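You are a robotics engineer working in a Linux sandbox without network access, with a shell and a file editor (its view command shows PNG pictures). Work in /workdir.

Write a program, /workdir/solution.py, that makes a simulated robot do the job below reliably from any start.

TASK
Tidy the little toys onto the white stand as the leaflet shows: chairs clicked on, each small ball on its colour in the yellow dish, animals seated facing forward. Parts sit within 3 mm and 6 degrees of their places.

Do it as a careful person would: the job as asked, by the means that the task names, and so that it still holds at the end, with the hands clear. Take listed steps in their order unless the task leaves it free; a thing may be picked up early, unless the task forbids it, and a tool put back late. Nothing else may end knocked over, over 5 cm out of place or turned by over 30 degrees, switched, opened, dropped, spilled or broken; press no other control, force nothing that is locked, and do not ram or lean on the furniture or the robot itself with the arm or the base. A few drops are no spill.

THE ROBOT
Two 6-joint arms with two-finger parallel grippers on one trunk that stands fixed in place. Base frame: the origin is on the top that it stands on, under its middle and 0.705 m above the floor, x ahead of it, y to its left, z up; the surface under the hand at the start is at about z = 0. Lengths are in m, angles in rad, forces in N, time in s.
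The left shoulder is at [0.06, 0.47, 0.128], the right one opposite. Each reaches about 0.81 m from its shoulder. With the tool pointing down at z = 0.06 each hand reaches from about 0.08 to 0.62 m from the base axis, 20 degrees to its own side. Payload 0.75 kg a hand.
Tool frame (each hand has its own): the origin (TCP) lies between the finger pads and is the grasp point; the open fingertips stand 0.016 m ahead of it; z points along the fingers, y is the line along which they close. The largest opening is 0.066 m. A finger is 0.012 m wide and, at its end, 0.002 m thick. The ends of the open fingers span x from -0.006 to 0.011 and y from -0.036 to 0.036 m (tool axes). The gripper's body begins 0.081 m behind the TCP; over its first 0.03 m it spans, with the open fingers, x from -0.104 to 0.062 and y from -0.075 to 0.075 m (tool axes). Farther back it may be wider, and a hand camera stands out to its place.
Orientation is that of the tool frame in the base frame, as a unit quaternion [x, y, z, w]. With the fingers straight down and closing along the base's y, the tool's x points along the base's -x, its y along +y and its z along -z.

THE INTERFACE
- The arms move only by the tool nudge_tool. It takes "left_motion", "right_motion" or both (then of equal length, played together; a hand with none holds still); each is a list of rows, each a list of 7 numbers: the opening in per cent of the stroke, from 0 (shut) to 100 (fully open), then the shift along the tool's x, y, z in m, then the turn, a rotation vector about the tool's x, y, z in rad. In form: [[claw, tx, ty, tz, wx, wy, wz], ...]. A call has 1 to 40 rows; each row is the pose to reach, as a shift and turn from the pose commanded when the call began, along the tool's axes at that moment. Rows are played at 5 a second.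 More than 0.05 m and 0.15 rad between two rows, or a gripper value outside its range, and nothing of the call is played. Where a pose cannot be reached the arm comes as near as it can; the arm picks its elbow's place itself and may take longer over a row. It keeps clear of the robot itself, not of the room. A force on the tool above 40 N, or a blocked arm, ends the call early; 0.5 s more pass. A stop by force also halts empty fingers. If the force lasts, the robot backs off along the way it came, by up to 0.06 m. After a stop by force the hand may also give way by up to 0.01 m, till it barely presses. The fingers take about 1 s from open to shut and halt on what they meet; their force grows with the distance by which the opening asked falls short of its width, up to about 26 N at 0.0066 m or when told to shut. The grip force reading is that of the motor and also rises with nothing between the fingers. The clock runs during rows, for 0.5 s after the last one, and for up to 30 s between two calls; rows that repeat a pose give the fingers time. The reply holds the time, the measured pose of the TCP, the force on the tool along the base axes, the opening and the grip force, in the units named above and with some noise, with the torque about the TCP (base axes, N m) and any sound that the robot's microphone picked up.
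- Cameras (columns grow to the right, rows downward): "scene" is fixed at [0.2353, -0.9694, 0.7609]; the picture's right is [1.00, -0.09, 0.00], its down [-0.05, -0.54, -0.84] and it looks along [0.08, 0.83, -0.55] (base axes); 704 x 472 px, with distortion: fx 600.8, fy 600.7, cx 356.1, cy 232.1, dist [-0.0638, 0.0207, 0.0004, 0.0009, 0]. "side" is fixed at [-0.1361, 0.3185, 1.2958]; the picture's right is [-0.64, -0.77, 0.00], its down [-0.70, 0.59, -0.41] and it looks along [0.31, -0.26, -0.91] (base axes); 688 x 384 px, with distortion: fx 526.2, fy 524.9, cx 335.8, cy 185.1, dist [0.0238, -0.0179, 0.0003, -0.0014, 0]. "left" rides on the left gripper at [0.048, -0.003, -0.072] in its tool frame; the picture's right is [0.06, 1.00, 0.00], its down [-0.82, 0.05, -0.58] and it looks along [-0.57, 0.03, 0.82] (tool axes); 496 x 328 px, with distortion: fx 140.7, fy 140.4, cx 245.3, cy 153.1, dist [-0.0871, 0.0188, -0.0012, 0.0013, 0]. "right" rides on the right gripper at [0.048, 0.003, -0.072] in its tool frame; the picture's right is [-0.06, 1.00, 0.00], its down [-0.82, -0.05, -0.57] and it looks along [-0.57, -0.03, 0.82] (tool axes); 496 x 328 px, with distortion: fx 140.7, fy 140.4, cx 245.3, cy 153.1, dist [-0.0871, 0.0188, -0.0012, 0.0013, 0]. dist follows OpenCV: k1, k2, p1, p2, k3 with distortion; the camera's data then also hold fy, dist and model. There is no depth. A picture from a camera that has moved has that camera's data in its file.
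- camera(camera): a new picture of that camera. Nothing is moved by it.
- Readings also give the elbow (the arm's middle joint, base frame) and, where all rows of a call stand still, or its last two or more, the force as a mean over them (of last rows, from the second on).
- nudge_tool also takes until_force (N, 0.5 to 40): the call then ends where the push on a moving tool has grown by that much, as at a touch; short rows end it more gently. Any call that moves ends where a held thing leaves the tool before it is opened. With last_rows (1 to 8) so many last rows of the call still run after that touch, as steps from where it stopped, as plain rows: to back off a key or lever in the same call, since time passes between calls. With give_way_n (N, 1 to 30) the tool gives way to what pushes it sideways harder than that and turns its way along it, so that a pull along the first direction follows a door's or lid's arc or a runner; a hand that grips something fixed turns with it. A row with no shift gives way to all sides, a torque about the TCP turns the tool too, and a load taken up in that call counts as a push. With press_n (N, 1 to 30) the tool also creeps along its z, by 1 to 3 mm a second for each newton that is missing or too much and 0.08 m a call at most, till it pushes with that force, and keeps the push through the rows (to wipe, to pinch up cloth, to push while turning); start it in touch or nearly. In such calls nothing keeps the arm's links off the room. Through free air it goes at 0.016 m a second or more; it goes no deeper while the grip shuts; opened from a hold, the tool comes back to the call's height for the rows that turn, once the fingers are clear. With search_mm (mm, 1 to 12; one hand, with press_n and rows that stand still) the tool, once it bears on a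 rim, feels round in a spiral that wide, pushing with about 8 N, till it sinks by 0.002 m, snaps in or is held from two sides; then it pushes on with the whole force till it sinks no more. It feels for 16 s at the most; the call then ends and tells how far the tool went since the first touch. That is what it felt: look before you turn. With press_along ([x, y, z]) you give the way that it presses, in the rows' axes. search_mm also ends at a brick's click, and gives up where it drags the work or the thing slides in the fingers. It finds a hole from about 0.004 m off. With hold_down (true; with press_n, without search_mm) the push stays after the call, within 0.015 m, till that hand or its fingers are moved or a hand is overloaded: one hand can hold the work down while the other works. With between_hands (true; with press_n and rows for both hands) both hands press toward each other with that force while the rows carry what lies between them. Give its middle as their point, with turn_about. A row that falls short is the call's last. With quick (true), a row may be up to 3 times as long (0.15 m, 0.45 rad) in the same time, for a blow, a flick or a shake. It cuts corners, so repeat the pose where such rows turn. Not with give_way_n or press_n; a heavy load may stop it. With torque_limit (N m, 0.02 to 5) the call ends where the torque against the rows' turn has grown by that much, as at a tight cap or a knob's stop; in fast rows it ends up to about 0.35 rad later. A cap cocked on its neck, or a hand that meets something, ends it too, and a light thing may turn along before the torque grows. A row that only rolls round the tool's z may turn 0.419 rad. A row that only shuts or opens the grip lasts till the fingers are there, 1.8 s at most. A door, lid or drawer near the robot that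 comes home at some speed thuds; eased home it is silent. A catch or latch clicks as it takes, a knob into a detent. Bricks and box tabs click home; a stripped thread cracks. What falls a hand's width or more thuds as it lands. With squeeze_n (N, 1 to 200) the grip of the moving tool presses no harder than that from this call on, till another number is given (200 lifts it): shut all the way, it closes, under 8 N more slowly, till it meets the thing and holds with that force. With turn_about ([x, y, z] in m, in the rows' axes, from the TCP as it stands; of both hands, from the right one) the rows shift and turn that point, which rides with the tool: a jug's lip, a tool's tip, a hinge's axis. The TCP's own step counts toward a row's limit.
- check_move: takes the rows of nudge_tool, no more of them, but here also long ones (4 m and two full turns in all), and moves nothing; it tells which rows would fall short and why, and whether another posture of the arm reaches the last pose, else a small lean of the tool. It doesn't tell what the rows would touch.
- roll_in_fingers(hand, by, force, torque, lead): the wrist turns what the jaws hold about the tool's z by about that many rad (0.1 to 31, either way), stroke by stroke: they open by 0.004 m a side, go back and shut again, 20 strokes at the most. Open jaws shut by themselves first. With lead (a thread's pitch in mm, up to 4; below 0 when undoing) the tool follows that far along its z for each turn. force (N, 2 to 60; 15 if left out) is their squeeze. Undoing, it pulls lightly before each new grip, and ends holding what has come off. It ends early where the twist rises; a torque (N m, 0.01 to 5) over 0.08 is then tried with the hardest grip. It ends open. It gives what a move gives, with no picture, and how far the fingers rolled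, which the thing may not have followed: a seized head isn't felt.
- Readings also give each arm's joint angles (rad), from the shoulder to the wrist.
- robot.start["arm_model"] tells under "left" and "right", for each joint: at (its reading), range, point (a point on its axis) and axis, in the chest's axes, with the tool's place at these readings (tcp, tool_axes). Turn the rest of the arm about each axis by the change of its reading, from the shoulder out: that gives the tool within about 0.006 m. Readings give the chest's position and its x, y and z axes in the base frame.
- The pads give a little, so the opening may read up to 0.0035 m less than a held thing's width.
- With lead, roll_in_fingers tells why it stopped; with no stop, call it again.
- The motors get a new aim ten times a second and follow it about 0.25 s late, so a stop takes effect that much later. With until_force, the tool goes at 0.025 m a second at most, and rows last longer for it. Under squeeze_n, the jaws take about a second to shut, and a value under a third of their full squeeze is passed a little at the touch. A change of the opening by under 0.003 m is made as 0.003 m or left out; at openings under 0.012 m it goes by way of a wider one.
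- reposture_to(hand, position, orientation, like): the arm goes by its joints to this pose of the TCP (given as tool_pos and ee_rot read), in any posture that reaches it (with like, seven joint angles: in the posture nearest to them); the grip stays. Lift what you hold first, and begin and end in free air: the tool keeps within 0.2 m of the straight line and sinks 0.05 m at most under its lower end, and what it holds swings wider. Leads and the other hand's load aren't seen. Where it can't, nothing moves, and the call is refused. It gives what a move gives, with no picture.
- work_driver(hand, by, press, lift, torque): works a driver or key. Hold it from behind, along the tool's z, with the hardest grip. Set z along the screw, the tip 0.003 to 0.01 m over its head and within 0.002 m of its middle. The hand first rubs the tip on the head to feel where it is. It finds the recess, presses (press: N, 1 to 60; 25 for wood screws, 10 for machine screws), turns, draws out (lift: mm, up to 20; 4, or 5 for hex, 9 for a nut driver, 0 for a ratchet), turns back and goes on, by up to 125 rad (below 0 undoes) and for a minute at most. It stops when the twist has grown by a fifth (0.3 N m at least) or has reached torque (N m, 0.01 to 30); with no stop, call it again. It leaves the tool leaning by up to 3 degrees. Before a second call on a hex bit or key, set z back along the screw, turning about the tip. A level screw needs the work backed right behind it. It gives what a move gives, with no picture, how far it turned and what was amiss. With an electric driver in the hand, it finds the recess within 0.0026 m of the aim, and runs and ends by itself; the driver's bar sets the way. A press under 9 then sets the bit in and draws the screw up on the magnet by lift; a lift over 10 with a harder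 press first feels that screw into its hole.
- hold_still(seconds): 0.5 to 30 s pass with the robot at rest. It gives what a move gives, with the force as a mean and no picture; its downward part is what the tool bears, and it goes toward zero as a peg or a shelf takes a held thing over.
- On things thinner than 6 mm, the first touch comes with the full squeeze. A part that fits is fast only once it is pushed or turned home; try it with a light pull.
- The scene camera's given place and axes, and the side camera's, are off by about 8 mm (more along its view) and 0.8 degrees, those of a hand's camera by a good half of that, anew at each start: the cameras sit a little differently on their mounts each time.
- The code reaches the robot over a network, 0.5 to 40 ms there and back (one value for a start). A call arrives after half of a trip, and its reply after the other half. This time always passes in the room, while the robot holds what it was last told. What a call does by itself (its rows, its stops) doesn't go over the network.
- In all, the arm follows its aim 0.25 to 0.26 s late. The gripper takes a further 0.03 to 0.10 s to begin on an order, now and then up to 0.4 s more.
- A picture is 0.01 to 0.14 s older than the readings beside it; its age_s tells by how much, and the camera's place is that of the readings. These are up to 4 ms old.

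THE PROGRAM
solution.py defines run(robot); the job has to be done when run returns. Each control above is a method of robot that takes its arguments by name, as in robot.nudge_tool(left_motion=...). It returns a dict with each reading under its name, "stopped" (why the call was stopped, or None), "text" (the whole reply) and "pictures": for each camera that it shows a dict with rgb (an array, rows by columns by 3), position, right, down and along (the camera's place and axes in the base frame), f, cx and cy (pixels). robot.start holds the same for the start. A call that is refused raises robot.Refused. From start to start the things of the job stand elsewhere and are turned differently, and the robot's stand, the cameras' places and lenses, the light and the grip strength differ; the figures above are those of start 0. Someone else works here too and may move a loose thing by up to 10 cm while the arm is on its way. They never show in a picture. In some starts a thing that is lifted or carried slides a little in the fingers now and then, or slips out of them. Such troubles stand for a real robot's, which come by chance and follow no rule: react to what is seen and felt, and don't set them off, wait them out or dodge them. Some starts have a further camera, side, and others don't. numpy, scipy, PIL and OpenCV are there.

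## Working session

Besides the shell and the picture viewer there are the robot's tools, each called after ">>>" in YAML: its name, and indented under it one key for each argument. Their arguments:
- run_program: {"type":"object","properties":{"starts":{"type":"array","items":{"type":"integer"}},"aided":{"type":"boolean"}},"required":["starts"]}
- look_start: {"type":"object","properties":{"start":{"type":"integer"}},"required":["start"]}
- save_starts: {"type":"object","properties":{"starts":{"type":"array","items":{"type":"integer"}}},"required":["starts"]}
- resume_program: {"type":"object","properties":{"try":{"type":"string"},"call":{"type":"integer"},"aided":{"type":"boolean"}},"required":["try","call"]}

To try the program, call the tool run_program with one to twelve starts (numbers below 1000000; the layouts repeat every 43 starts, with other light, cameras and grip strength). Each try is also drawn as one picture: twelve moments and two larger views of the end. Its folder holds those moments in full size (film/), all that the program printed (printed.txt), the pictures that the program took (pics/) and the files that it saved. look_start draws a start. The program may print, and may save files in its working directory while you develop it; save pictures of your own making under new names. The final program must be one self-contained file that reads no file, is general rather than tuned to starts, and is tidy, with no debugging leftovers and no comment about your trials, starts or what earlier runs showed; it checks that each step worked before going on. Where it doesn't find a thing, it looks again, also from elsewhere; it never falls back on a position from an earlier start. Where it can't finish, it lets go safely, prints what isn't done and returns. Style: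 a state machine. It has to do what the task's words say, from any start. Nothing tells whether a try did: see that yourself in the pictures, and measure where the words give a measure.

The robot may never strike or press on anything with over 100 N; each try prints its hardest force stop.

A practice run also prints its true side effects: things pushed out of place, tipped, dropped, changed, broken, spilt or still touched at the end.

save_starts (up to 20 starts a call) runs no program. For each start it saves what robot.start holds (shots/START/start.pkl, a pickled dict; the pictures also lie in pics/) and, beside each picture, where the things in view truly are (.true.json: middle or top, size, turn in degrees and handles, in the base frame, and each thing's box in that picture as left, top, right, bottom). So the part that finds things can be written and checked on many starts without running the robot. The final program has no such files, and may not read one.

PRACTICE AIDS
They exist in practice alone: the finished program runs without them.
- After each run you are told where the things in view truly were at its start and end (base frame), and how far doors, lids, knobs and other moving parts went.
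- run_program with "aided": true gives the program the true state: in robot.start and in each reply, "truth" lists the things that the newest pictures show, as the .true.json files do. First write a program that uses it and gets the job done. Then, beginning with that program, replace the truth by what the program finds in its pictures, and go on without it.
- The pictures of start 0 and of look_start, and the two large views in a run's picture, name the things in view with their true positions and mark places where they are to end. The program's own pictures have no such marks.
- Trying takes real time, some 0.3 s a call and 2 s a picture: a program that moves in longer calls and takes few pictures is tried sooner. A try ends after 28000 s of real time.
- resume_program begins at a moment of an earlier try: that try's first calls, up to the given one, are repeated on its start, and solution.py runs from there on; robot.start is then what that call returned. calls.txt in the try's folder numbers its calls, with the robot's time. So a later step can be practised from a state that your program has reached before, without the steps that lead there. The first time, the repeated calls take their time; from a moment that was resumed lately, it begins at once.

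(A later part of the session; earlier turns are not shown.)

```bash
cd /workdir; ls -la . src dev; cat src/a_geometry.py src/b_shape.py
```

```text
.:
total 104
drwxr-xr-x  9 agent agent 4096 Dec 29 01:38 .
drwxr-xr-x 22 root  root  4096 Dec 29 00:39 ..
-rw-r--r--  1 agent agent  698 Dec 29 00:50 a1.py
-rw-r--r--  1 agent agent 1359 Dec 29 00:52 a2.py
-rw-r--r--  1 agent agent 2268 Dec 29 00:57 a3.py
drwxr-xr-x  3 agent agent 4096 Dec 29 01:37 dev
-rw-r--r--  1 agent agent  842 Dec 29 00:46 leaf.py
-rw-r--r--  1 agent agent 1427 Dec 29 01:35 m_animal.py
-rw-r--r--  1 agent agent 2067 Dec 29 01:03 m_arm.py
-rw-r--r--  1 agent agent  523 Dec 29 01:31 m_chair.py
-rw-r--r--  1 agent agent  864 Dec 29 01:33 m_dish.py
-rw-r--r--  1 agent agent 1307 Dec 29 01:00 m_fing.py
-rw-r--r--  1 agent agent 2279 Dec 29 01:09 m_fing2.py
-rw-r--r--  1 agent agent 1955 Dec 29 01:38 m_leaf.py
-rw-r--r--  1 agent agent 1321 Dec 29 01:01 m_stand.py
-rw-r--r--  1 agent agent  765 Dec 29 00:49 mont.py
drwxr-xr-x  2 agent agent 4096 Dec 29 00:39 pics
drwxr-xr-x 15 agent agent 4096 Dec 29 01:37 runs
drwxr-xr-x 48 agent agent 4096 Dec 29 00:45 shots
-rw-r--r--  1 agent agent  714 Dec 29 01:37 solution.py
drwxr-xr-x  2 agent agent 4096 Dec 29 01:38 src
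drwxr-xr-x  3 agent agent 4096 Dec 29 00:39 start0
-rw-r--r--  1 agent agent 1144 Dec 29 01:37 t.py
-rw-r--r--  1 agent agent  733 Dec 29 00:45 tab.py
-rw-r--r--  1 agent agent  320 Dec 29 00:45 up.py
drwxr-xr-x  2 agent agent 4096 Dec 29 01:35 v

dev:
total 148
drwxr-xr-x 3 agent agent  4096 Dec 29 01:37 .
drwxr-xr-x 9 agent agent  4096 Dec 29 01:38 ..
drwxr-xr-x 2 agent agent  4096 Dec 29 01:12 __pycache__
-rw-r--r-- 1 agent agent  1420 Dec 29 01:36 animal.pkl
-rw-r--r-- 1 agent agent  3997 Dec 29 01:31 ba.py
-rw-r--r-- 1 agent agent  2391 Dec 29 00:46 base.py
-rw-r--r-- 1 agent agent  3369 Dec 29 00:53 base2.py
-rw-r--r-- 1 agent agent  1055 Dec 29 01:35 bear.pkl
-rw-r--r-- 1 agent agent  3675 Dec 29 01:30 calib.py
-rw-r--r-- 1 agent agent  1123 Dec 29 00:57 data.py
-rw-r--r-- 1 agent agent  1356 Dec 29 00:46 e1.py
-rw-r--r-- 1 agent agent  3048 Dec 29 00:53 e2.py
-rw-r--r-- 1 agent agent  1995 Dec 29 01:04 e3.py
-rw-r--r-- 1 agent agent  2809 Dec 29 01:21 e4.py
-rw-r--r-- 1 agent agent   714 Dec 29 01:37 e5.py
-rw-r--r-- 1 agent agent  1309 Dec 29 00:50 kin.py
-rw-r--r-- 1 agent agent   114 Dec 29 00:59 lib.py
-rw-r--r-- 1 agent agent  4614 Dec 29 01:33 models.py
-rw-r--r-- 1 agent agent  1291 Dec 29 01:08 plot.py
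-rw-r--r-- 1 agent agent  1182 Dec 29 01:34 rabbit.pkl
-rw-r--r-- 1 agent agent   968 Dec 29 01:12 rec.py
-rw-r--r-- 1 agent agent 59674 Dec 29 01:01 standobs.pkl

src:
total 52
drwxr-xr-x 2 agent agent  4096 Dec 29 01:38 .
drwxr-xr-x 9 agent agent  4096 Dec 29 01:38 ..
-rw-r--r-- 1 agent agent  1916 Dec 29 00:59 a_geometry.py
-rw-r--r-- 1 agent agent  7092 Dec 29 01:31 b_shape.py
-rw-r--r-- 1 agent agent  6234 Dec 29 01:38 c_models.py
-rw-r--r-- 1 agent agent 11124 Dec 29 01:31 d_vision.py
-rw-r--r-- 1 agent agent  8432 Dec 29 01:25 e_arm.py
import cv2
import numpy as np
from scipy.spatial import ConvexHull
from scipy.spatial.transform import Rotation

MM = 1e-3
DEG = np.pi / 180
UP = np.array([0.0, 0.0, 1.0])
norm = np.linalg.norm


# ---------------------------------------------------------------- geometry

def turn(vector):
    """Rotation matrix of a rotation vector."""
    return cv2.Rodrigues(np.array(vector, float))[0]


def turn_of(matrix):
    """Rotation vector of a rotation matrix."""
    return Rotation.from_matrix(matrix[:3, :3]).as_rotvec()


def pose(position=(0, 0, 0), rotation=None, yaw=0.0):
    result = np.eye(4)
    result[:3, :3] = turn(UP * yaw) if rotation is None else rotation
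    result[:3, 3] = position
    return result


def inverse(frame):
    return pose(-frame[:3, :3].T @ frame[:3, 3], frame[:3, :3].T)


def apply(frame, points):
    return np.asarray(points) @ frame[:3, :3].T + frame[:3, 3]


def moved(frame, step):
    """The frame shifted by step[:3] and turned about its own origin by step[3:]."""
    return pose(frame[:3, 3] + step[:3], turn(step[3:]) @ frame[:3, :3])


def shifted(frame, shift):
    return pose(frame[:3, 3] + shift, frame[:3, :3])


def offset(frame, reference):
    """The step that moves the reference onto the frame."""
    return np.r_[frame[:3, 3] - reference[:3, 3], turn_of(frame[:3, :3] @ reference[:3, :3].T)]


def yaw_of(frame):
    return np.arctan2(frame[1, 0] - frame[0, 1], frame[0, 0] + frame[1, 1])


def tilt_of(frame):
    return np.arccos(np.clip(frame[2, 2], -1, 1))


def wrap(angle):
    return (angle + np.pi) % (2 * np.pi) - np.pi


def unit(vectors):
    return vectors / (norm(vectors, axis=-1, keepdims=True) + 1e-12)


def spread(shift, height, tilt, yaw):
    """Information matrix of a pose from its standard deviations (mm and degrees)."""
    return np.diag(np.array([shift * MM, shift * MM, height * MM, tilt * DEG, tilt * DEG, yaw * DEG]) ** -2.0)


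# ---------------------------------------------------------------- solid models

# Each colour is a stroke in the chromaticity plane: both ends and the width.
COLOURS = {
    "white": (0.0, -0.005, 0.015, 0.03, 0.02),
    "wood": (0.04, 0.115, 0.07, 0.17, 0.022),
    "brown": (0.135, 0.19, 0.25, 0.34, 0.026),
    "yellow": (0.07, 0.27, 0.12, 0.47, 0.032),
    "red": (0.38, 0.21, 0.68, 0.39, 0.04),
    "pink": (0.2, 0.045, 0.37, 0.12, 0.032),
    "blue": (-0.09, -0.18, -0.26, -0.48, 0.045),
    "green": (-0.25, 0.12, -0.55, 0.26, 0.055),
}
COLOUR = {name: index for index, name in enumerate([*COLOURS, "black", "any"])}
BLACK, ANY = COLOUR["black"], COLOUR["any"]
FACES = 64


def arc(radius, z, at=(0, 0), half=180.0, count=120):
    """Points on a level circle, up to `half` degrees to both sides of the y axis."""
    angle = np.linspace(-half, half, count) * DEG
    return np.c_[at[0] + radius * np.sin(angle), at[1] + radius * np.cos(angle), np.full(count, z)]


class Shape:
    """A union of coloured convex solids, with the edges that a picture can show. Built in mm."""

    def __init__(self):
        self.solids, self.colours, self.corners = [], [], []
        self.curves, self.rims, self.ovals, self.drums = [], [], [], []

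    def _add(self, colour, corners, centre=None, matrix=None, planes=()):
        planes = np.array(planes, float).reshape(-1, 4) * [1, 1, 1, MM]
        self.solids.append((centre, matrix, planes))
        self.colours.append(COLOUR[colour])
        self.corners.append(np.array(corners) * MM)

    def oval(self, colour, centre, radii, rotation=(0, 0, 0), weight=1.0):
        axes = Rotation.from_euler("xyz", rotation, degrees=True).as_matrix() * radii
        sphere = np.vstack([arc(np.cos(lat), np.sin(lat), count=9)[:-1] for lat in np.linspace(-1.3, 1.3, 5)])
        centre, matrix = np.array(centre) * MM, np.linalg.inv(axes * MM)
        self._add(colour, sphere @ axes.T + centre / MM, centre, matrix)
        if weight:
            self.ovals.append((centre, matrix, axes * MM, weight))

    def drum(self, colour, radius, low, high, at=(0, 0), planes=(), sides=True, half=180.0):
        """An upright cylinder, cut by further planes (normal and distance)."""
        corners = np.vstack([arc(radius, z, at, half, 17) for z in (low, high)])
        self._add(colour, corners, np.array([*at, 0.0]) * MM, np.diag([1, 1, 0]) / (radius * MM),
                  [(0, 0, 1, high), (0, 0, -1, -low), *planes])
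        if sides:
            self.drums.append(np.array([*at, radius, low, high]) * MM)

    def hull(self, colour, corners):
        planes = ConvexHull(corners).equations * [1, 1, 1, -1]
        self._add(colour, corners, planes=planes[np.unique(planes.round(3), axis=0, return_index=True)[1]])

    def edge(self, points, weight=1.0):
        points = np.array(points, float) * MM
        self.curves.append((points, unit(np.gradient(points, axis=0)), np.full(len(points), weight), points))

    def rim(self, points, outward, upward, at=(0, 0)):
        """A round edge, bevelled by the given radius; its signs tell which way its two faces look."""
        self.edge(points)
        self.rims.append((self.curves.pop(), outward * MM * unit((points - (*at, 0)) * [1, 1, 0]), upward * MM * UP))

    def line(self, start, end, count=20, weight=1.0):
        self.edge(np.linspace(start, end, count), weight)

    def done(self):
        self.points = np.vstack(self.corners)
        self.middle = (self.points.min(0) + self.points.max(0)) / 2
        self.radius = norm(self.points - self.middle, axis=1).max() + 2 * MM
        self.colours = np.array(self.colours)
        return self

    def cast(self, eye, rays):
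        """Distance to, and number of, the first face that each ray meets."""
        depth, face = np.full(len(rays), np.inf), np.full(len(rays), -1)
        to_middle = self.middle - eye
        close = np.flatnonzero(to_middle @ to_middle - np.maximum(rays @ to_middle, 0) ** 2 < self.radius ** 2)
        rays, nearest, found = rays[close], depth[close], face[close]
        for index, (centre, matrix, planes) in enumerate(self.solids if len(close) else ()):
            enter, leave, side = np.zeros(len(rays)), np.full(len(rays), np.inf), 0
            if matrix is not None:
                origin, along = matrix @ (eye - centre), rays @ matrix.T
                a, b = np.einsum("ij,ij->i", along, along) + 1e-12, along @ origin
                square = b * b - a * (origin @ origin - 1)
                root = np.sqrt(np.maximum(square, 0))
                enter, leave = (-b - root) / a, np.where(square > 0, (-b + root) / a, -np.inf)
            if len(planes):
                slope = planes[:, :3] @ rays.T + 1e-12
                cross = (planes[:, 3] - planes[:, :3] @ eye)[:, None] / slope
                fronts = np.where(slope < 0, cross, -np.inf)
                front = fronts.max(0)
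                side = np.where(front > enter, fronts.argmax(0) + 1, 0)
                enter, leave = np.maximum(enter, front), np.minimum(leave, np.where(slope > 0, cross, np.inf).min(0))
            hit = (enter < leave) & (enter > 0) & (enter < nearest)
            nearest, found = np.where(hit, enter, nearest), np.where(hit, index * FACES + side, found)
        depth[close], face[close] = nearest, found
        return depth, face

    def contour(self, eye):
        """All edges and outlines as seen from the eye: points, tangents, weights, and points without bevels."""
        curves = list(self.curves)
        for (points, tangents, weights, _), outward, upward in self.rims:
            across = unit(np.cross(tangents, points - eye))
            first, second = (across * outward).sum(1), across @ upward
            inset = (first * second > 0) * (first + second - np.sign(first) * np.hypot(first, second))
            curves.append((points - inset[:, None] * across, tangents, np.where(first * second > 0, 1, 0.3), points))
        angle = np.linspace(0, 2 * np.pi, 90, endpoint=False)[:, None]
        for centre, matrix, axes, weight in self.ovals:
            sight = matrix @ (eye - centre)
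            far = max(norm(sight), 1.001)
            across = unit(np.cross(sight, (0.31, 0.53, 0.79)))
            other = np.cross(sight / far, across)
            ring = np.sqrt(1 - far ** -2) * (np.cos(angle) * across + np.sin(angle) * other) + sight / far ** 2
            ring, tangent = ring @ axes.T + centre, np.cos(angle) * other - np.sin(angle) * across
            curves.append((ring, unit(tangent @ axes.T), np.full(len(ring), weight), ring))
        for x, y, radius, low, high in self.drums:
            bearing = np.arctan2(eye[1] - y, eye[0] - x)
            wide = np.arccos(min(1.0, radius / (np.hypot(eye[0] - x, eye[1] - y) + 1e-9)))
            for angle in (bearing - wide, bearing + wide):
                side = np.linspace(low, high, 16)[:, None] * UP + (x + radius * np.cos(angle), y + radius * np.sin(angle), 0)
                curves.append((side, np.tile(UP, (16, 1)), np.ones(16), side))
        return [np.concatenate(column) for column in zip(*curves)]
```

```bash
cd /workdir; cat src/c_models.py src/d_vision.py
```

```text
# ---------------------------------------------------------------- the toys and the hand
# Each toy's origin lies in the middle of its underside, and its y axis points to its back.

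STAND_TOP, SEAT_TOP, CUP_RING, BALL_RADIUS = 27.4, 22.0, 37.0, 23.5
CHAIR_PEGS = {"red": (-42.0, 66.0), "blue": (42.0, 66.0)}
DISH_PEG = (0.0, -38.0)
CUPS = {colour: (CUP_RING * np.sin(angle * DEG), CUP_RING * np.cos(angle * DEG))
        for colour, angle in (("blue", 120), ("pink", -120), ("green", 0))}
SQUARE = np.array([(-1, -1), (1, -1), (1, 1), (-1, 1)])


def block(corners, low, high):
    return [(*corner, z) for corner in corners for z in (low, high)]


def stand_shape():
    shape, corners = Shape(), SQUARE * (80, 105)
    shape.hull("white", block(corners, 0, 25.9))
    for a, b in zip(corners, np.roll(corners, 1, 0)):
        for z, weight in ((25.9, 1.0), (0.3, 0.3)):
            shape.line((*(a + 0.03 * (b - a)), z), (*(b + 0.03 * (a - b)), z), 110, weight)
    for colour, at, radius in (*[(colour, at, 21.7) for colour, at in CHAIR_PEGS.items()], ("yellow", DISH_PEG, 29.7)):
        shape.drum(colour, radius, STAND_TOP - 1, STAND_TOP, at, sides=False)
        shape.edge(arc(radius, STAND_TOP, at))
    for at in CHAIR_PEGS.values():
        corners = 6 * SQUARE + at
        shape.hull("wood", block(corners, STAND_TOP, 38.1))
        for a, b in zip(corners, np.roll(corners, 1, 0)):
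            shape.line((*a, STAND_TOP + 1), (*a, 37), 8, 0.5)
            for z, weight in ((38.1, 0.5), (STAND_TOP, 0.3)):
                shape.line((*(a + 0.15 * (b - a)), z), (*(b + 0.15 * (a - b)), z), 10, weight)
    shape.drum("wood", 10, STAND_TOP, 42.7, DISH_PEG, [(0, -1, 0, 6 - DISH_PEG[1])])
    shape.edge(arc(10, 42.7, DISH_PEG, 125, 40), 0.5)
    shape.line((-7, DISH_PEG[1] - 6, 42.7), (7, DISH_PEG[1] - 6, 42.7), 10, 0.5)
    return shape.done()


def chair_shape(colour):
    shape, outer, inner, top, half = Shape(), 27.8, 23.8, 45.9, 68.8
    shape.drum(colour, outer, 0, SEAT_TOP)
    cuts = np.linspace(-half, half, 11) * DEG
    for a, b in zip(cuts, cuts[1:]):
        planes = [(-np.sin((a + b) / 2), -np.cos((a + b) / 2), 0, 0.07 - inner),
                  (-np.cos(a - 0.002), np.sin(a - 0.002), 0, 0), (np.cos(b + 0.002), -np.sin(b + 0.002), 0, 0)]
        shape.drum(colour, outer, SEAT_TOP, top, planes=planes, sides=a == cuts[0], half=half)
    shape.rim(arc(outer, 0, count=170), 1.5, -1.5)
    shape.rim(arc(outer, SEAT_TOP, half=178 - half) * [1, -1, 1], 1.6, 1.6)
    shape.rim(arc(outer, top, half=half - 2, count=80), 0.55, 0.55)
    shape.rim(arc(inner, top, half=half - 2, count=70), -0.55, 0.55)
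    for end in arc(1, 0, half=half, count=2):
        for radius in (inner, outer):
            shape.line(end * radius + UP * (SEAT_TOP + 1), end * radius + UP * (top - 2))
        shape.line(end * (inner + 1) + UP * top, end * (outer - 1) + UP * top, 3)
    return shape.done()


def dish_shape():
    shape, floor, cup, hub = Shape(), 4.4, 8.8, 16.0
    shape.drum("yellow", 56, 0, floor, sides=False)
    scallops = 65.6 + 2.26 * abs(np.sin(np.linspace(0, 16 * np.pi, 321)))
    rim = arc(1, 0, count=321) * scallops[:, None] + UP * 23.2
    shape.edge(rim)
    for first in range(0, 320, 20):
        ends = unit(rim[[first, first + 20]] * [1, 1, 0])
        shape.hull("yellow", np.vstack([rim[first:first + 21:5], 56 * ends, 53 * ends + UP * floor]))
    for colour, at in CUPS.items():
        shape.drum(colour, 15.85, floor, cup, at, sides=False)
        for z in (floor, cup):
            shape.edge(arc(15.85, z, at, count=100))
    shape.drum("yellow", 13.2, floor, hub)
    shape.edge(arc(13.2, hub, count=70), 0.6)
    shape.drum("any", 10, hub - 1, hub + 0.05, planes=[(0, -1, 0, 6)], sides=False)
    shape.edge(arc(10, hub, half=122, count=50), 0.6)
    shape.line((-7, -6, hub), (7, -6, hub), 12, 0.6)
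    return shape.done()


def ball_shape(colour):
    """A ball's origin is its centre."""
    shape = Shape()
    shape.oval(colour, (0, 0, 0), [BALL_RADIUS] * 3)
    return shape.done()


def animal_shape(fur, features):
    """Ovals by colour, centre, radii and turn; those off the middle come in pairs."""
    shape = Shape()
    for colour, centre, radii, (pitch, roll, yaw) in [
            (fur, (0, 5, 18.1), (19.1, 16.5, 23.3), (0, 0, 0)),
            (fur, (0, 3.2, 53.3), (18.4, 16.3, 16), (0, 0, 0)),
            (fur, (16.3, -2.7, 26.1), (5.6, 7.6, 11.1), (-16.6, 3.8, 6.2)),
            (fur, (11.5, -10.5, 7), (7.6, 11.5, 6.9), (1.7, 1.5, 13.8)),
            ("black", (8.1, -12.3, 57.9), (1.6, 1.8, 1.6), (0, 0, 0)), *features]:
        for side in (1, -1) if centre[0] else (1,):
            shape.oval(colour, np.multiply(centre, (side, 1, 1)), radii, (pitch, side * roll, side * yaw))
    return shape.done()


BEAR = [("brown", (13.9, 3.5, 67.8), (6.1, 3.7, 6), (0, 0, 0)),
        ("any", (0, -12, 49.2), (7.9, 4.8, 5.6), (0, 0, 0)),
        ("black", (0, -16.6, 51.4), (2.1, 1.8, 1.3), (0, 0, 0)),
        ("any", (0, -8, 20.6), (10.5, 3.6, 14.8), (0, 0, 0))]
RABBIT = [("white", (8.6, 4.4, 79.7), (5.3, 3.5, 15.5), (0, 8.1, 0)),
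          ("white", (0, -12.9, 50.1), (7.6, 3.6, 3.1), (0, 0, 0)),
          ("pink", (0, -16.9, 51.3), (2.2, 1.8, 1.4), (0, 0, 0)),
          ("pink", (8.4, 2.1, 77.9), (3.3, 1.5, 11.1), (3.7, 7.4, 0))]


def finger_shape(gap):
    """Both fingers in the tool's frame."""
    shape = Shape()
    for side in (-1, 1):
        def place(points):
            return (np.array(points, float) + (0, gap / MM / 2, 0)) * (1, side, 1)

        tip = place([(8.6, 0, 16.5), (8.6, 1.5, 16.5), (-1.4, 0, 16.5), (-1.4, 1.5, 16.5)])
        root = place([(24, 4, -44), (19.6, 26.25, -39), (-27.6, 7.4, -56), (-27.6, 24, -56), (15, 9, -60), (15, 24, -60)])
        shape.hull("black", np.vstack([tip, root]))
        knuckle = [(22, 4, -40), (28, 5, -47), (28, 8, -55), (21, 9, -60), (20, 10, -80), (-24, 10, -80), (-24, 10, -58)]
        shape.hull("black", place(knuckle + [(x, 25, z) for x, _, z in knuckle]))
        for a, b in zip(tip[:3], root):
            shape.line(a + 0.03 * (b - a), a + 0.85 * (b - a), 70)
        shape.line(tip[0] + 0.15 * (tip[2] - tip[0]), tip[0] + 0.85 * (tip[2] - tip[0]), 8, 3)
    return shape.done()


# ---------------------------------------------------------------- pictures

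def chromaticity(rgb):
    total = rgb.sum(-1) + 3.0
    return (rgb[..., 0] - rgb[..., 1]) / total, ((rgb[..., 0] + rgb[..., 1]) / 2 - rgb[..., 2]) / total, total / 3


def colour_fit(name, a, b, blur=0.0):
    """Density of a colour at the chromaticity (a, b)."""
    a0, b0, a1, b1, width = COLOURS[name]
    length = np.hypot(a1 - a0, b1 - b0)
    along = np.clip(((a - a0) * (a1 - a0) + (b - b0) * (b1 - b0)) / length ** 2, 0, 1)
    variance = width ** 2 + blur ** 2
    miss = ((a - a0 - along * (a1 - a0)) ** 2 + (b - b0 - along * (b1 - b0)) ** 2) / variance
    return (1 + miss / 8) ** -5 / (6.3 * variance + 2.5 * np.sqrt(variance) * length)


def white_balanced(rgb):
    """The picture with the gains that bring its whites and its wood to their known colours."""
    sample = cv2.resize(rgb, (62, 41), interpolation=cv2.INTER_AREA).reshape(-1, 3)
    sample = sample[sample.sum(1) > np.percentile(sample.sum(1), 45)]
    red, blue = [grid.ravel() for grid in np.meshgrid(np.linspace(-0.2, 0.14, 18), np.linspace(-0.16, 0.3, 24))]
    gains = np.exp(np.c_[red, 0 * red, blue]).astype(np.float32)
    a, b, _ = chromaticity(sample[None] * gains[:, None])
    score = np.log(colour_fit("white", a, b + 0.01) + colour_fit("wood", a, b) + 5).mean(1)
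    return rgb * gains[np.argmax(score - 2 * red ** 2 - 2 * (blue - 0.05) ** 2)]


class View:
    """A picture with its lens, the camera's pose and the chance of each colour at each pixel."""

    def __init__(self, picture, frame=None):
        rgb = white_balanced(picture["rgb"].astype(np.float32))
        self.size = np.array(rgb.shape[1::-1])
        self.focal = np.array([picture["f"], picture.get("fy", picture["f"])])
        self.centre = np.array([picture["cx"], picture["cy"]])
        self.dist = np.array(picture.get("dist", np.zeros(5)), float)
        axes = Rotation.from_matrix(np.c_[picture["right"], picture["down"], picture["along"]]).as_matrix()
        self.frame = pose(picture["position"], axes) if frame is None else frame
        a, b, level = chromaticity(cv2.GaussianBlur(rgb, (0, 0), 0.6))
        bright = np.percentile(level, 97)
        self.ycc = cv2.cvtColor(rgb / bright, cv2.COLOR_RGB2YCrCb) * np.float32([1, 2.2, 2.2])
        chance = np.stack([colour_fit(name, a, b, 0.7 / level) for name in COLOURS], -1)
        dark = 1 / (1 + np.exp(np.clip((level / bright - 0.27) / 0.04, -30, 30)))
        black = chance[..., :2].sum(-1) * dark
        chance[..., :2] *= 1 - dark[..., None]
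        chance = np.dstack([chance, black, np.full_like(black, 0.3)])
        self.chance = (chance / chance.sum(-1, keepdims=True)).astype(np.float32)

    def _distort(self, xy):
        k1, k2, p1, p2, k3 = self.dist
        x, y = xy[..., 0], xy[..., 1]
        r2 = x * x + y * y
        gain = 1 + r2 * (k1 + r2 * (k2 + r2 * k3))
        return np.stack([x * gain + 2 * p1 * x * y + p2 * (r2 + 2 * x * x),
                         y * gain + p1 * (r2 + 2 * y * y) + 2 * p2 * x * y], -1)

    def project(self, points):
        local = (points - self.frame[:3, 3]) @ self.frame[:3, :3]
        limit = 1.3 * self.size.max() / self.focal[0] / 2
        xy = np.clip(local[..., :2] / np.maximum(local[..., 2:], 1e-4), -limit, limit)
        return self._distort(xy) * self.focal + self.centre

    def rays(self, pixels):
        seen = (np.asarray(pixels, float) - self.centre) / self.focal
        xy = seen.copy()
        for _ in range(8):
            xy += 0.9 * (seen - self._distort(xy))
        return unit(np.c_[xy, np.ones(len(xy))]) @ self.frame[:3, :3].T

    def on_level(self, pixels, height):
        rays, eye = self.rays(pixels), self.frame[:3, 3]
        return eye + rays * ((height - eye[2]) / np.minimum(rays[:, 2:], -1e-3))

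    def inside(self, pixels, margin=3):
        return ((pixels > margin) & (pixels < self.size - 1 - margin)).all(-1)

    def trace(self, pixels, things):
        """Depth, face, colour and number of the thing (shape and pose) that each pixel shows."""
        rays, count = self.rays(pixels), len(pixels)
        depth, face = np.full(count, np.inf), np.full(count, -1)
        colour, owner = np.full(count, ANY), np.full(count, -1)
        for index, (shape, frame) in enumerate(things):
            far, part = shape.cast(apply(inverse(frame), self.frame[:3, 3]), rays @ frame[:3, :3])
            hit = far < depth
            depth[hit], face[hit], owner[hit] = far[hit], part[hit], index
            colour[hit] = shape.colours[part[hit] // FACES]
        return depth, face, colour, owner

    def chance_of(self, colours, pixels):
        """Chance of the given colours at the nearest pixels; zero for 'any'."""
        u, v = np.moveaxis(np.clip(np.rint(pixels), 0, self.size - 1).astype(int), -1, 0)
        return self.chance[v, u, colours] * (colours != ANY)


class Outline:
    """The visible edges of a shape in a view, with the colours to be expected on both sides."""

    def __init__(self, view, shape, frame, others=()):
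        self.view = view
        eye = view.frame[:3, 3]
        bevelled, self.tangents, self.weight, self.points = shape.contour(apply(inverse(frame), eye))
        self.index = np.arange(len(self.points))
        pixels, normals = self.place(frame)
        steps = np.minimum(norm(np.diff(pixels, axis=0, prepend=pixels[:1]), axis=1), 1.5)
        keep = (np.diff(np.cumsum(steps) // 1.5, prepend=0) > 0) & view.inside(pixels)
        pixels, normals = pixels[keep], normals[keep]
        self._keep(keep)
        probes = pixels + np.array([-1.8, -0.5, 0.5, 1.8])[:, None, None] * normals
        depth, face, colour, owner = [column.reshape(4, -1) for column in
                                      view.trace(probes.reshape(-1, 2), [(shape, frame), *others])]
        distance = norm(apply(frame, self.points) - eye, axis=1)
        slack = 0.7 * MM + 1.2 * distance / view.focal[0]
        with np.errstate(invalid="ignore"):
            step = (face[1] != face[2]) | (owner[1] != owner[2]) | (abs(depth[1] - depth[2]) > 2 * slack)
        own = ((owner[1:3] == 0) & (abs(depth[1:3] - distance) < 6 * slack)).any(0)
        covered = ((owner > 0) & (depth < distance - 2 * slack)).any(0)
        visible = step & own & ~covered & (depth[1:3].max(0) > distance - slack)
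        self.colours = colour[1:3]
        self.weight = self.weight * np.where((colour[0] == colour[1]) & (colour[2] == colour[3]), 1, 0.4)
        self.colours = self.colours[:, visible]
        self._keep(visible)
        self.points = bevelled[self.index]

    def _keep(self, keep):
        self.points, self.tangents = self.points[keep], self.tangents[keep]
        self.weight, self.index = self.weight[keep], self.index[keep]

    def place(self, frame):
        pixels = self.view.project(apply(frame, self.points))
        along = unit(self.view.project(apply(frame, self.points + 1e-4 * self.tangents)) - pixels)
        return pixels, along[:, ::-1] * [1, -1]

    def measure(self, frame, reach):
        """Looks along each normal for the edge: its pixel, the normal and the trust in it."""
        view, (pixels, normals) = self.view, self.place(frame)
        steps = np.arange(-reach - 3, reach + 3.1, 0.5)
        track = pixels[:, None] + steps[:, None] * normals[:, None]
        aside = 0.8 * normals[:, None, ::-1] * [1, -1]
        profile = sum(cv2.remap(view.ycc, (track + k * aside).astype(np.float32), None, cv2.INTER_CUBIC,
                                borderMode=cv2.BORDER_REPLICATE) for k in (-1, 0, 1)) / 3
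        first, second = [view.chance_of(colour[:, None], track) for colour in self.colours]
        side = first - second
        side = side[:, :-2] + side[:, 1:-1] + side[:, 2:]
        drop = (side[:, 1:-9] - side[:, 9:-1]) / 3
        slope = profile[:, 2:] - profile[:, :-2]
        jump = unit(profile[:, 2:-2][:, 6:] - profile[:, 2:-2][:, :-6])[:, 1:-1]
        before, here, after = [(slope[:, 4 + k:slope.shape[1] - 6 + k + 2 - 2][:, :jump.shape[1]] * jump).sum(-1)
                               for k in (0, 1, 2)]
        steps = steps[6:-6]
        contrast = here / (profile[:, 6:-6, 0] + 0.15)
        known = (drop > 0.3) & (self.colours[0] != self.colours[1])[:, None]
        plain = (abs(steps) <= 1.5) & (reach <= 2.5) & (drop > -0.3) & (contrast > 0.035)
        score = np.sqrt(np.maximum(contrast, 0)) * np.exp(-(steps / reach) ** 2 / 1.5)
        score *= ((here >= before) & (here > after)) * np.where(known, 0.5 + drop, 0.2 * plain)
        rows, best = np.arange(len(pixels)), score.argmax(1)
        before, here, after = before[rows, best], here[rows, best], after[rows, best]
        shift = steps[best] + np.clip(0.25 * (before - after) / (before - 2 * here + after - 1e-9), -0.3, 0.3)
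        trust = (score[rows, best] > 0) * np.where(known[rows, best], 1, 0.35)
        return pixels + shift[:, None] * normals, normals, trust * np.minimum(1, contrast[rows, best] / 0.12)


class Fit:
    """A shape's pose fitted to its edges in one or more views, and how well it agrees with them."""

    def __init__(self, views, shape, start, prior, others=(), reaches=(6, 4, 2.5, 2, 2), expected=None):
        self.frame, self.information = start, np.zeros((6, 6))
        self.count = self.support = 0.0
        expected = start if expected is None else expected
        for reach in reaches:
            outlines = [Outline(view, shape, self.frame, others) for view in views]
            outlines = [outline for outline in outlines if len(outline.points) > 3]
            if not outlines:
                self.count = self.support = 0.0
                return
            marks = [outline.measure(self.frame, reach) for outline in outlines]
            weight = np.concatenate([outline.weight * mark[2] for outline, mark in zip(outlines, marks)])
            for scale in (reach / 2, reach / 3, reach / 4, reach / 4):
                rows = [self._rows(outline, *mark[:2]) for outline, mark in zip(outlines, marks)]
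                miss, slopes = [np.concatenate(column) for column in zip(*rows)]
                robust = weight / (1 + (miss / scale) ** 2 / 2) ** 2
                self.information = (slopes.T * robust) @ slopes / max(1.0, scale) ** 2
                pull = slopes.T @ (robust * miss) / max(1.0, scale) ** 2 - prior @ offset(self.frame, expected)
                self.frame = moved(self.frame, np.linalg.solve(self.information + prior, pull))
        clear = np.concatenate([outline.weight * (outline.colours[0] != outline.colours[1]) for outline in outlines])
        self.count = robust.sum()
        self.support = (clear * (weight > 0) / (1 + (miss / 0.7) ** 4)).sum() / (clear.sum() + 3)

    def _rows(self, outline, marks, normals):
        points = apply(self.frame, outline.points)
        pixels = outline.view.project(points)
        slope = np.stack([((outline.view.project(points + 1e-5 * axis) - pixels) * normals).sum(1) / 1e-5
                          for axis in np.eye(3)], 1)
        return ((marks - pixels) * normals).sum(1), np.c_[slope, np.cross(points - self.frame[:3, 3], slope)]
```

```bash
cd /workdir; cat src/e_arm.py; cat dev/lib.py dev/rec.py
```

```text
# ---------------------------------------------------------------- arms

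def about(axis, angles):
    """Rotation matrices about the y (1) or z (2) axis."""
    angles = np.asarray(angles, float)
    result = np.zeros(angles.shape + (3, 3))
    first, second = (axis + 1) % 3, (axis + 2) % 3
    result[..., axis, axis] = 1
    result[..., first, first] = result[..., second, second] = np.cos(angles)
    result[..., second, first], result[..., first, second] = np.sin(angles), -np.sin(angles)
    return result


def frames_of(positions, rotations):
    result = np.zeros(rotations.shape[:-2] + (4, 4))
    result[..., :3, :3], result[..., :3, 3], result[..., 3, 3] = rotations, positions, 1
    return result


class Chain:
    """Kinematics of an arm. Joints: heading, shoulder, elbow, forearm roll, wrist pitch, wrist roll."""

    def __init__(self, start, side):
        model = start["arm_model"][side]
        _, shoulder, _, elbow, _, wrist, _ = np.array(model["point"])
        self.shoulder = shoulder + start["chest position"]
        self.upper, self.fore, self.hand = norm(elbow - shoulder), norm(wrist - elbow), norm(model["tcp"] - wrist)
        ahead = np.cross(model["axis"][1], UP)
        self.crook = np.arctan2((elbow - shoulder) @ ahead, (elbow - shoulder)[2]) - model["at"][1]
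        self.low, self.high = np.array(model["range"])[[0, 1, 3, 4, 5, 6]].T

    def forward(self, joints):
        heading, shoulder, elbow, forearm, pitch, roll = np.moveaxis(joints, -1, 0)
        upper = about(2, heading) @ about(1, shoulder + self.crook)
        fore = about(2, heading) @ about(1, shoulder + elbow)
        tool = fore @ about(2, forearm) @ about(1, pitch) @ about(2, roll)
        return frames_of(self.shoulder + self.upper * upper[..., 2] + self.fore * fore[..., 2]
                         + self.hand * tool[..., 2], tool)

    def backward(self, frames):
        """The joints for tool poses; the elbow is straight for those out of reach."""
        wrist = frames[..., :3, 3] - self.hand * frames[..., :3, 2] - self.shoulder
        heading, far = np.arctan2(wrist[..., 1], wrist[..., 0]), norm(wrist, axis=-1)
        bend = np.arccos(np.clip((far ** 2 - self.upper ** 2 - self.fore ** 2) / (2 * self.upper * self.fore), -1, 1))
        upper = np.arccos(wrist[..., 2] / far) - np.arctan2(self.fore * np.sin(bend),
                                                            self.upper + self.fore * np.cos(bend))
        rest = np.swapaxes(about(2, heading) @ about(1, upper + bend), -1, -2) @ frames[..., :3, :3]
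        return np.stack([heading, upper - self.crook, bend + self.crook, np.arctan2(rest[..., 1, 2], rest[..., 0, 2]),
                         np.arccos(np.clip(rest[..., 2, 2], -1, 1)), np.arctan2(rest[..., 2, 1], -rest[..., 2, 0])], -1)

    def slopes(self, joints):
        """How each joint shifts and turns the tool."""
        frames = self.forward(joints + np.vstack([np.zeros(6), 1e-5 * np.eye(6)]))
        return np.array([offset(frame, frames[0]) for frame in frames[1:]]).T / 1e-5

    def room(self, joints):
        """The least angle by which the joints stay inside their working ranges."""
        low = np.maximum(self.low, [-np.pi, -np.pi, self.crook + 0.3, -1.5, 0.3, -np.pi])
        high = np.minimum(self.high, [np.pi, np.pi, np.pi, 1.5, np.pi, np.pi])
        return np.minimum(joints - low, high - joints).min(-1)


class Stopped(Exception):
    """A move ended early."""


class Arm:
    """An arm with its calibration, moved so that its joints' friction is made up for."""

    FRICTION = np.array([2.5, 20.0, 6.5, 2.0, 4.0, 3.5]) * 1e-3
    STROKE = 66 * MM

    def __init__(self, robot, side):
        self.robot, self.side, self.chain = robot, side, Chain(robot.start, side)
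        self.offsets, self.shift, self.bias = np.zeros(6), np.zeros(3), np.zeros(6)
        self.opening = self.STROKE
        self.read(robot.start)
        self.command = self.reading

    def read(self, reply):
        self.reply, self.gap = reply, reply[self.side + "_finger_gap"]
        self.force = np.array(reply[self.side + "_ft_force"])
        self.reading = pose(reply[self.side + "_tool_pos"], Rotation.from_quat(reply[self.side + "_ee_rot"]).as_matrix())
        self.joints = self.chain.backward(self.reading)

    @property
    def tool(self):
        return self.tool_at(self.joints)

    def tool_at(self, joints):
        frames = self.chain.forward(joints + self.offsets)
        frames[..., :3, 3] += self.shift
        return frames

    def joints_for(self, frames):
        return self.chain.backward(frames_of(frames[..., :3, 3] - self.shift, frames[..., :3, :3])) - self.offsets

    def send(self, commands, **options):
        """Plays joint commands as rows of tool poses, in as many rows and calls as their limits ask for."""
        frames = [self.command]
        for frame in self.chain.forward(np.array(commands)):
            last, step = frames[-1], offset(frame, frames[-1])
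            count = int(max(norm(step[:3]) / 0.048, norm(step[3:]) / 0.145)) + 1
            frames += [moved(last, step * (index + 1) / count) for index in range(count)]
        frames = np.array(frames[1:])
        claw = float(np.clip(100 * self.opening / self.STROKE, 0, 100))
        while len(frames):
            rows = []
            for step in inverse(self.command) @ frames[:40]:
                if norm(turn_of(step)) > 2.8 or abs(turn_of(step)[:2]).max() > 1.4:
                    break
                rows.append([claw, *map(float, step[:3, 3]), *map(float, turn_of(step))])
            self.read(self.robot.nudge_tool(**{self.side + "_motion": rows}, **options))
            self.command, frames = frames[len(rows) - 1], frames[len(rows):]
            if self.reply["stopped"]:
                self.command = self.reading
                raise Stopped(self.reply["stopped"])

    def follow(self, path, gain=0.8):
        """Moves through a list of joint angles, then takes the strain off the joints."""
        sense, turning, commands = np.zeros(6), self.joints, []
        for joints in path:
            sense = np.where(abs(joints - turning) > 0.7e-3, np.sign(joints - turning), sense)
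            turning = np.where((joints - turning) * sense > 0, joints, turning)
            commands.append(joints + self.bias + sense * self.FRICTION)
        self.send(commands + [commands[-1]] * 2 + [path[-1] + self.bias])
        self.bias = np.clip(self.bias + gain * abs(sense) * (path[-1] - self.joints), -0.03, 0.03)

    def path_to(self, target, pace=0.03):
        """Joint angles along the straight line to a tool pose, easing in and out."""
        start, goal = self.tool, self.joints_for(target)
        swing = self.tool_at(np.linspace(self.joints, goal, 9))
        angle = sum(norm(offset(a, b)[3:]) for a, b in zip(swing, swing[1:]))
        count = int(1.3 * max(norm(target[:3, 3] - start[:3, 3]) / pace, angle / 0.105)) + 1
        share = np.arange(1, count + 1)[:, None] / count
        share -= 0.25 * np.sin(2 * np.pi * share) / (2 * np.pi)
        guide = self.joints + share * (goal - self.joints)
        path = self.joints_for(frames_of(start[:3, 3] + share * (target - start)[:3, 3], self.tool_at(guide)[:, :3, :3]))
        return guide + wrap(path - guide)

    def go(self, target, pace=0.03):
        self.follow(self.path_to(target, pace))

    def settle(self, target, level=0.5 * MM, height=1.0 * MM, tries=8):
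        """Brings the TCP onto the target; the last millimetres are left to the shoulder and the wrist."""
        for _ in range(tries):
            miss = offset(target, self.tool)
            if norm(miss[:2]) < level and abs(miss[2]) < height and norm(miss[3:5]) < 1.5 * DEG > 2 * abs(miss[5]):
                return True
            if norm(miss[:3]) > 5 * MM or norm(miss[3:5]) > 1.3 * DEG:
                self.go(target, 0.01)
                continue
            weight = np.array([1, 1, 0.6, 0.02, 0.02, 0.05])
            slopes = self.chain.slopes(self.joints + self.offsets)[:, [1, 3, 4, 5]]
            step = np.zeros(6)
            step[[1, 3, 4, 5]] = np.linalg.lstsq(slopes * weight[:, None], miss * weight, rcond=None)[0]
            self.follow([self.joints + step * (abs(step) > [0, 1.5e-3, 0, 1e-3, 1e-3, 6e-3])], 0.4)
        return False

    def grip(self, opening, rows=7, **options):
        self.opening = opening
        self.send([self.joints + self.bias] * rows, **options)
import glob
for _f in sorted(glob.glob('/workdir/src/[a-y]*.py')):
    exec(compile(open(_f).read(), _f, 'exec'))
"""Recording proxy of the robot and helpers for experiments."""
import sys,pickle;sys.path.insert(0,'/workdir/dev')
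from lib import *
np.set_printoptions(precision=1,suppress=True,linewidth=190)
U=np.array([MM,MM,MM,DEG,DEG,DEG])
LOG=[]
OUT=open('notes.txt','w')
def note(*a):print(*a,file=OUT,flush=True)
def save(robot):pickle.dump(dict(log=LOG,start=robot.start),open('log.pkl','wb'))
def truth(r):return {x['name']:x for x in r['truth']}
def look(A,tag=''):
    r=A.robot.camera(camera=A.side)
    LOG.append(dict(what='look',side=A.side,cam=A.side,tag=tag,q=A.joints.copy(),qc=A.joints.copy(),r=r,last=A.reply));return r
_f=Arm.follow
def follow(s,path,gain=.8):
    q0,b=s.joints.copy(),s.bias.copy();_f(s,path,gain)
    LOG.append(dict(what='follow',side=s.side,q0=q0,bias=b,path=np.array(path),q=s.joints.copy(),f=s.force,gain=gain))
Arm.follow=follow
def tool(p,yaw=0.,lean=(0,0)):return pose(p,turn([lean[1],-lean[0],0])@turn([0,0,yaw])@np.diag([-1.,1,-1]))
```

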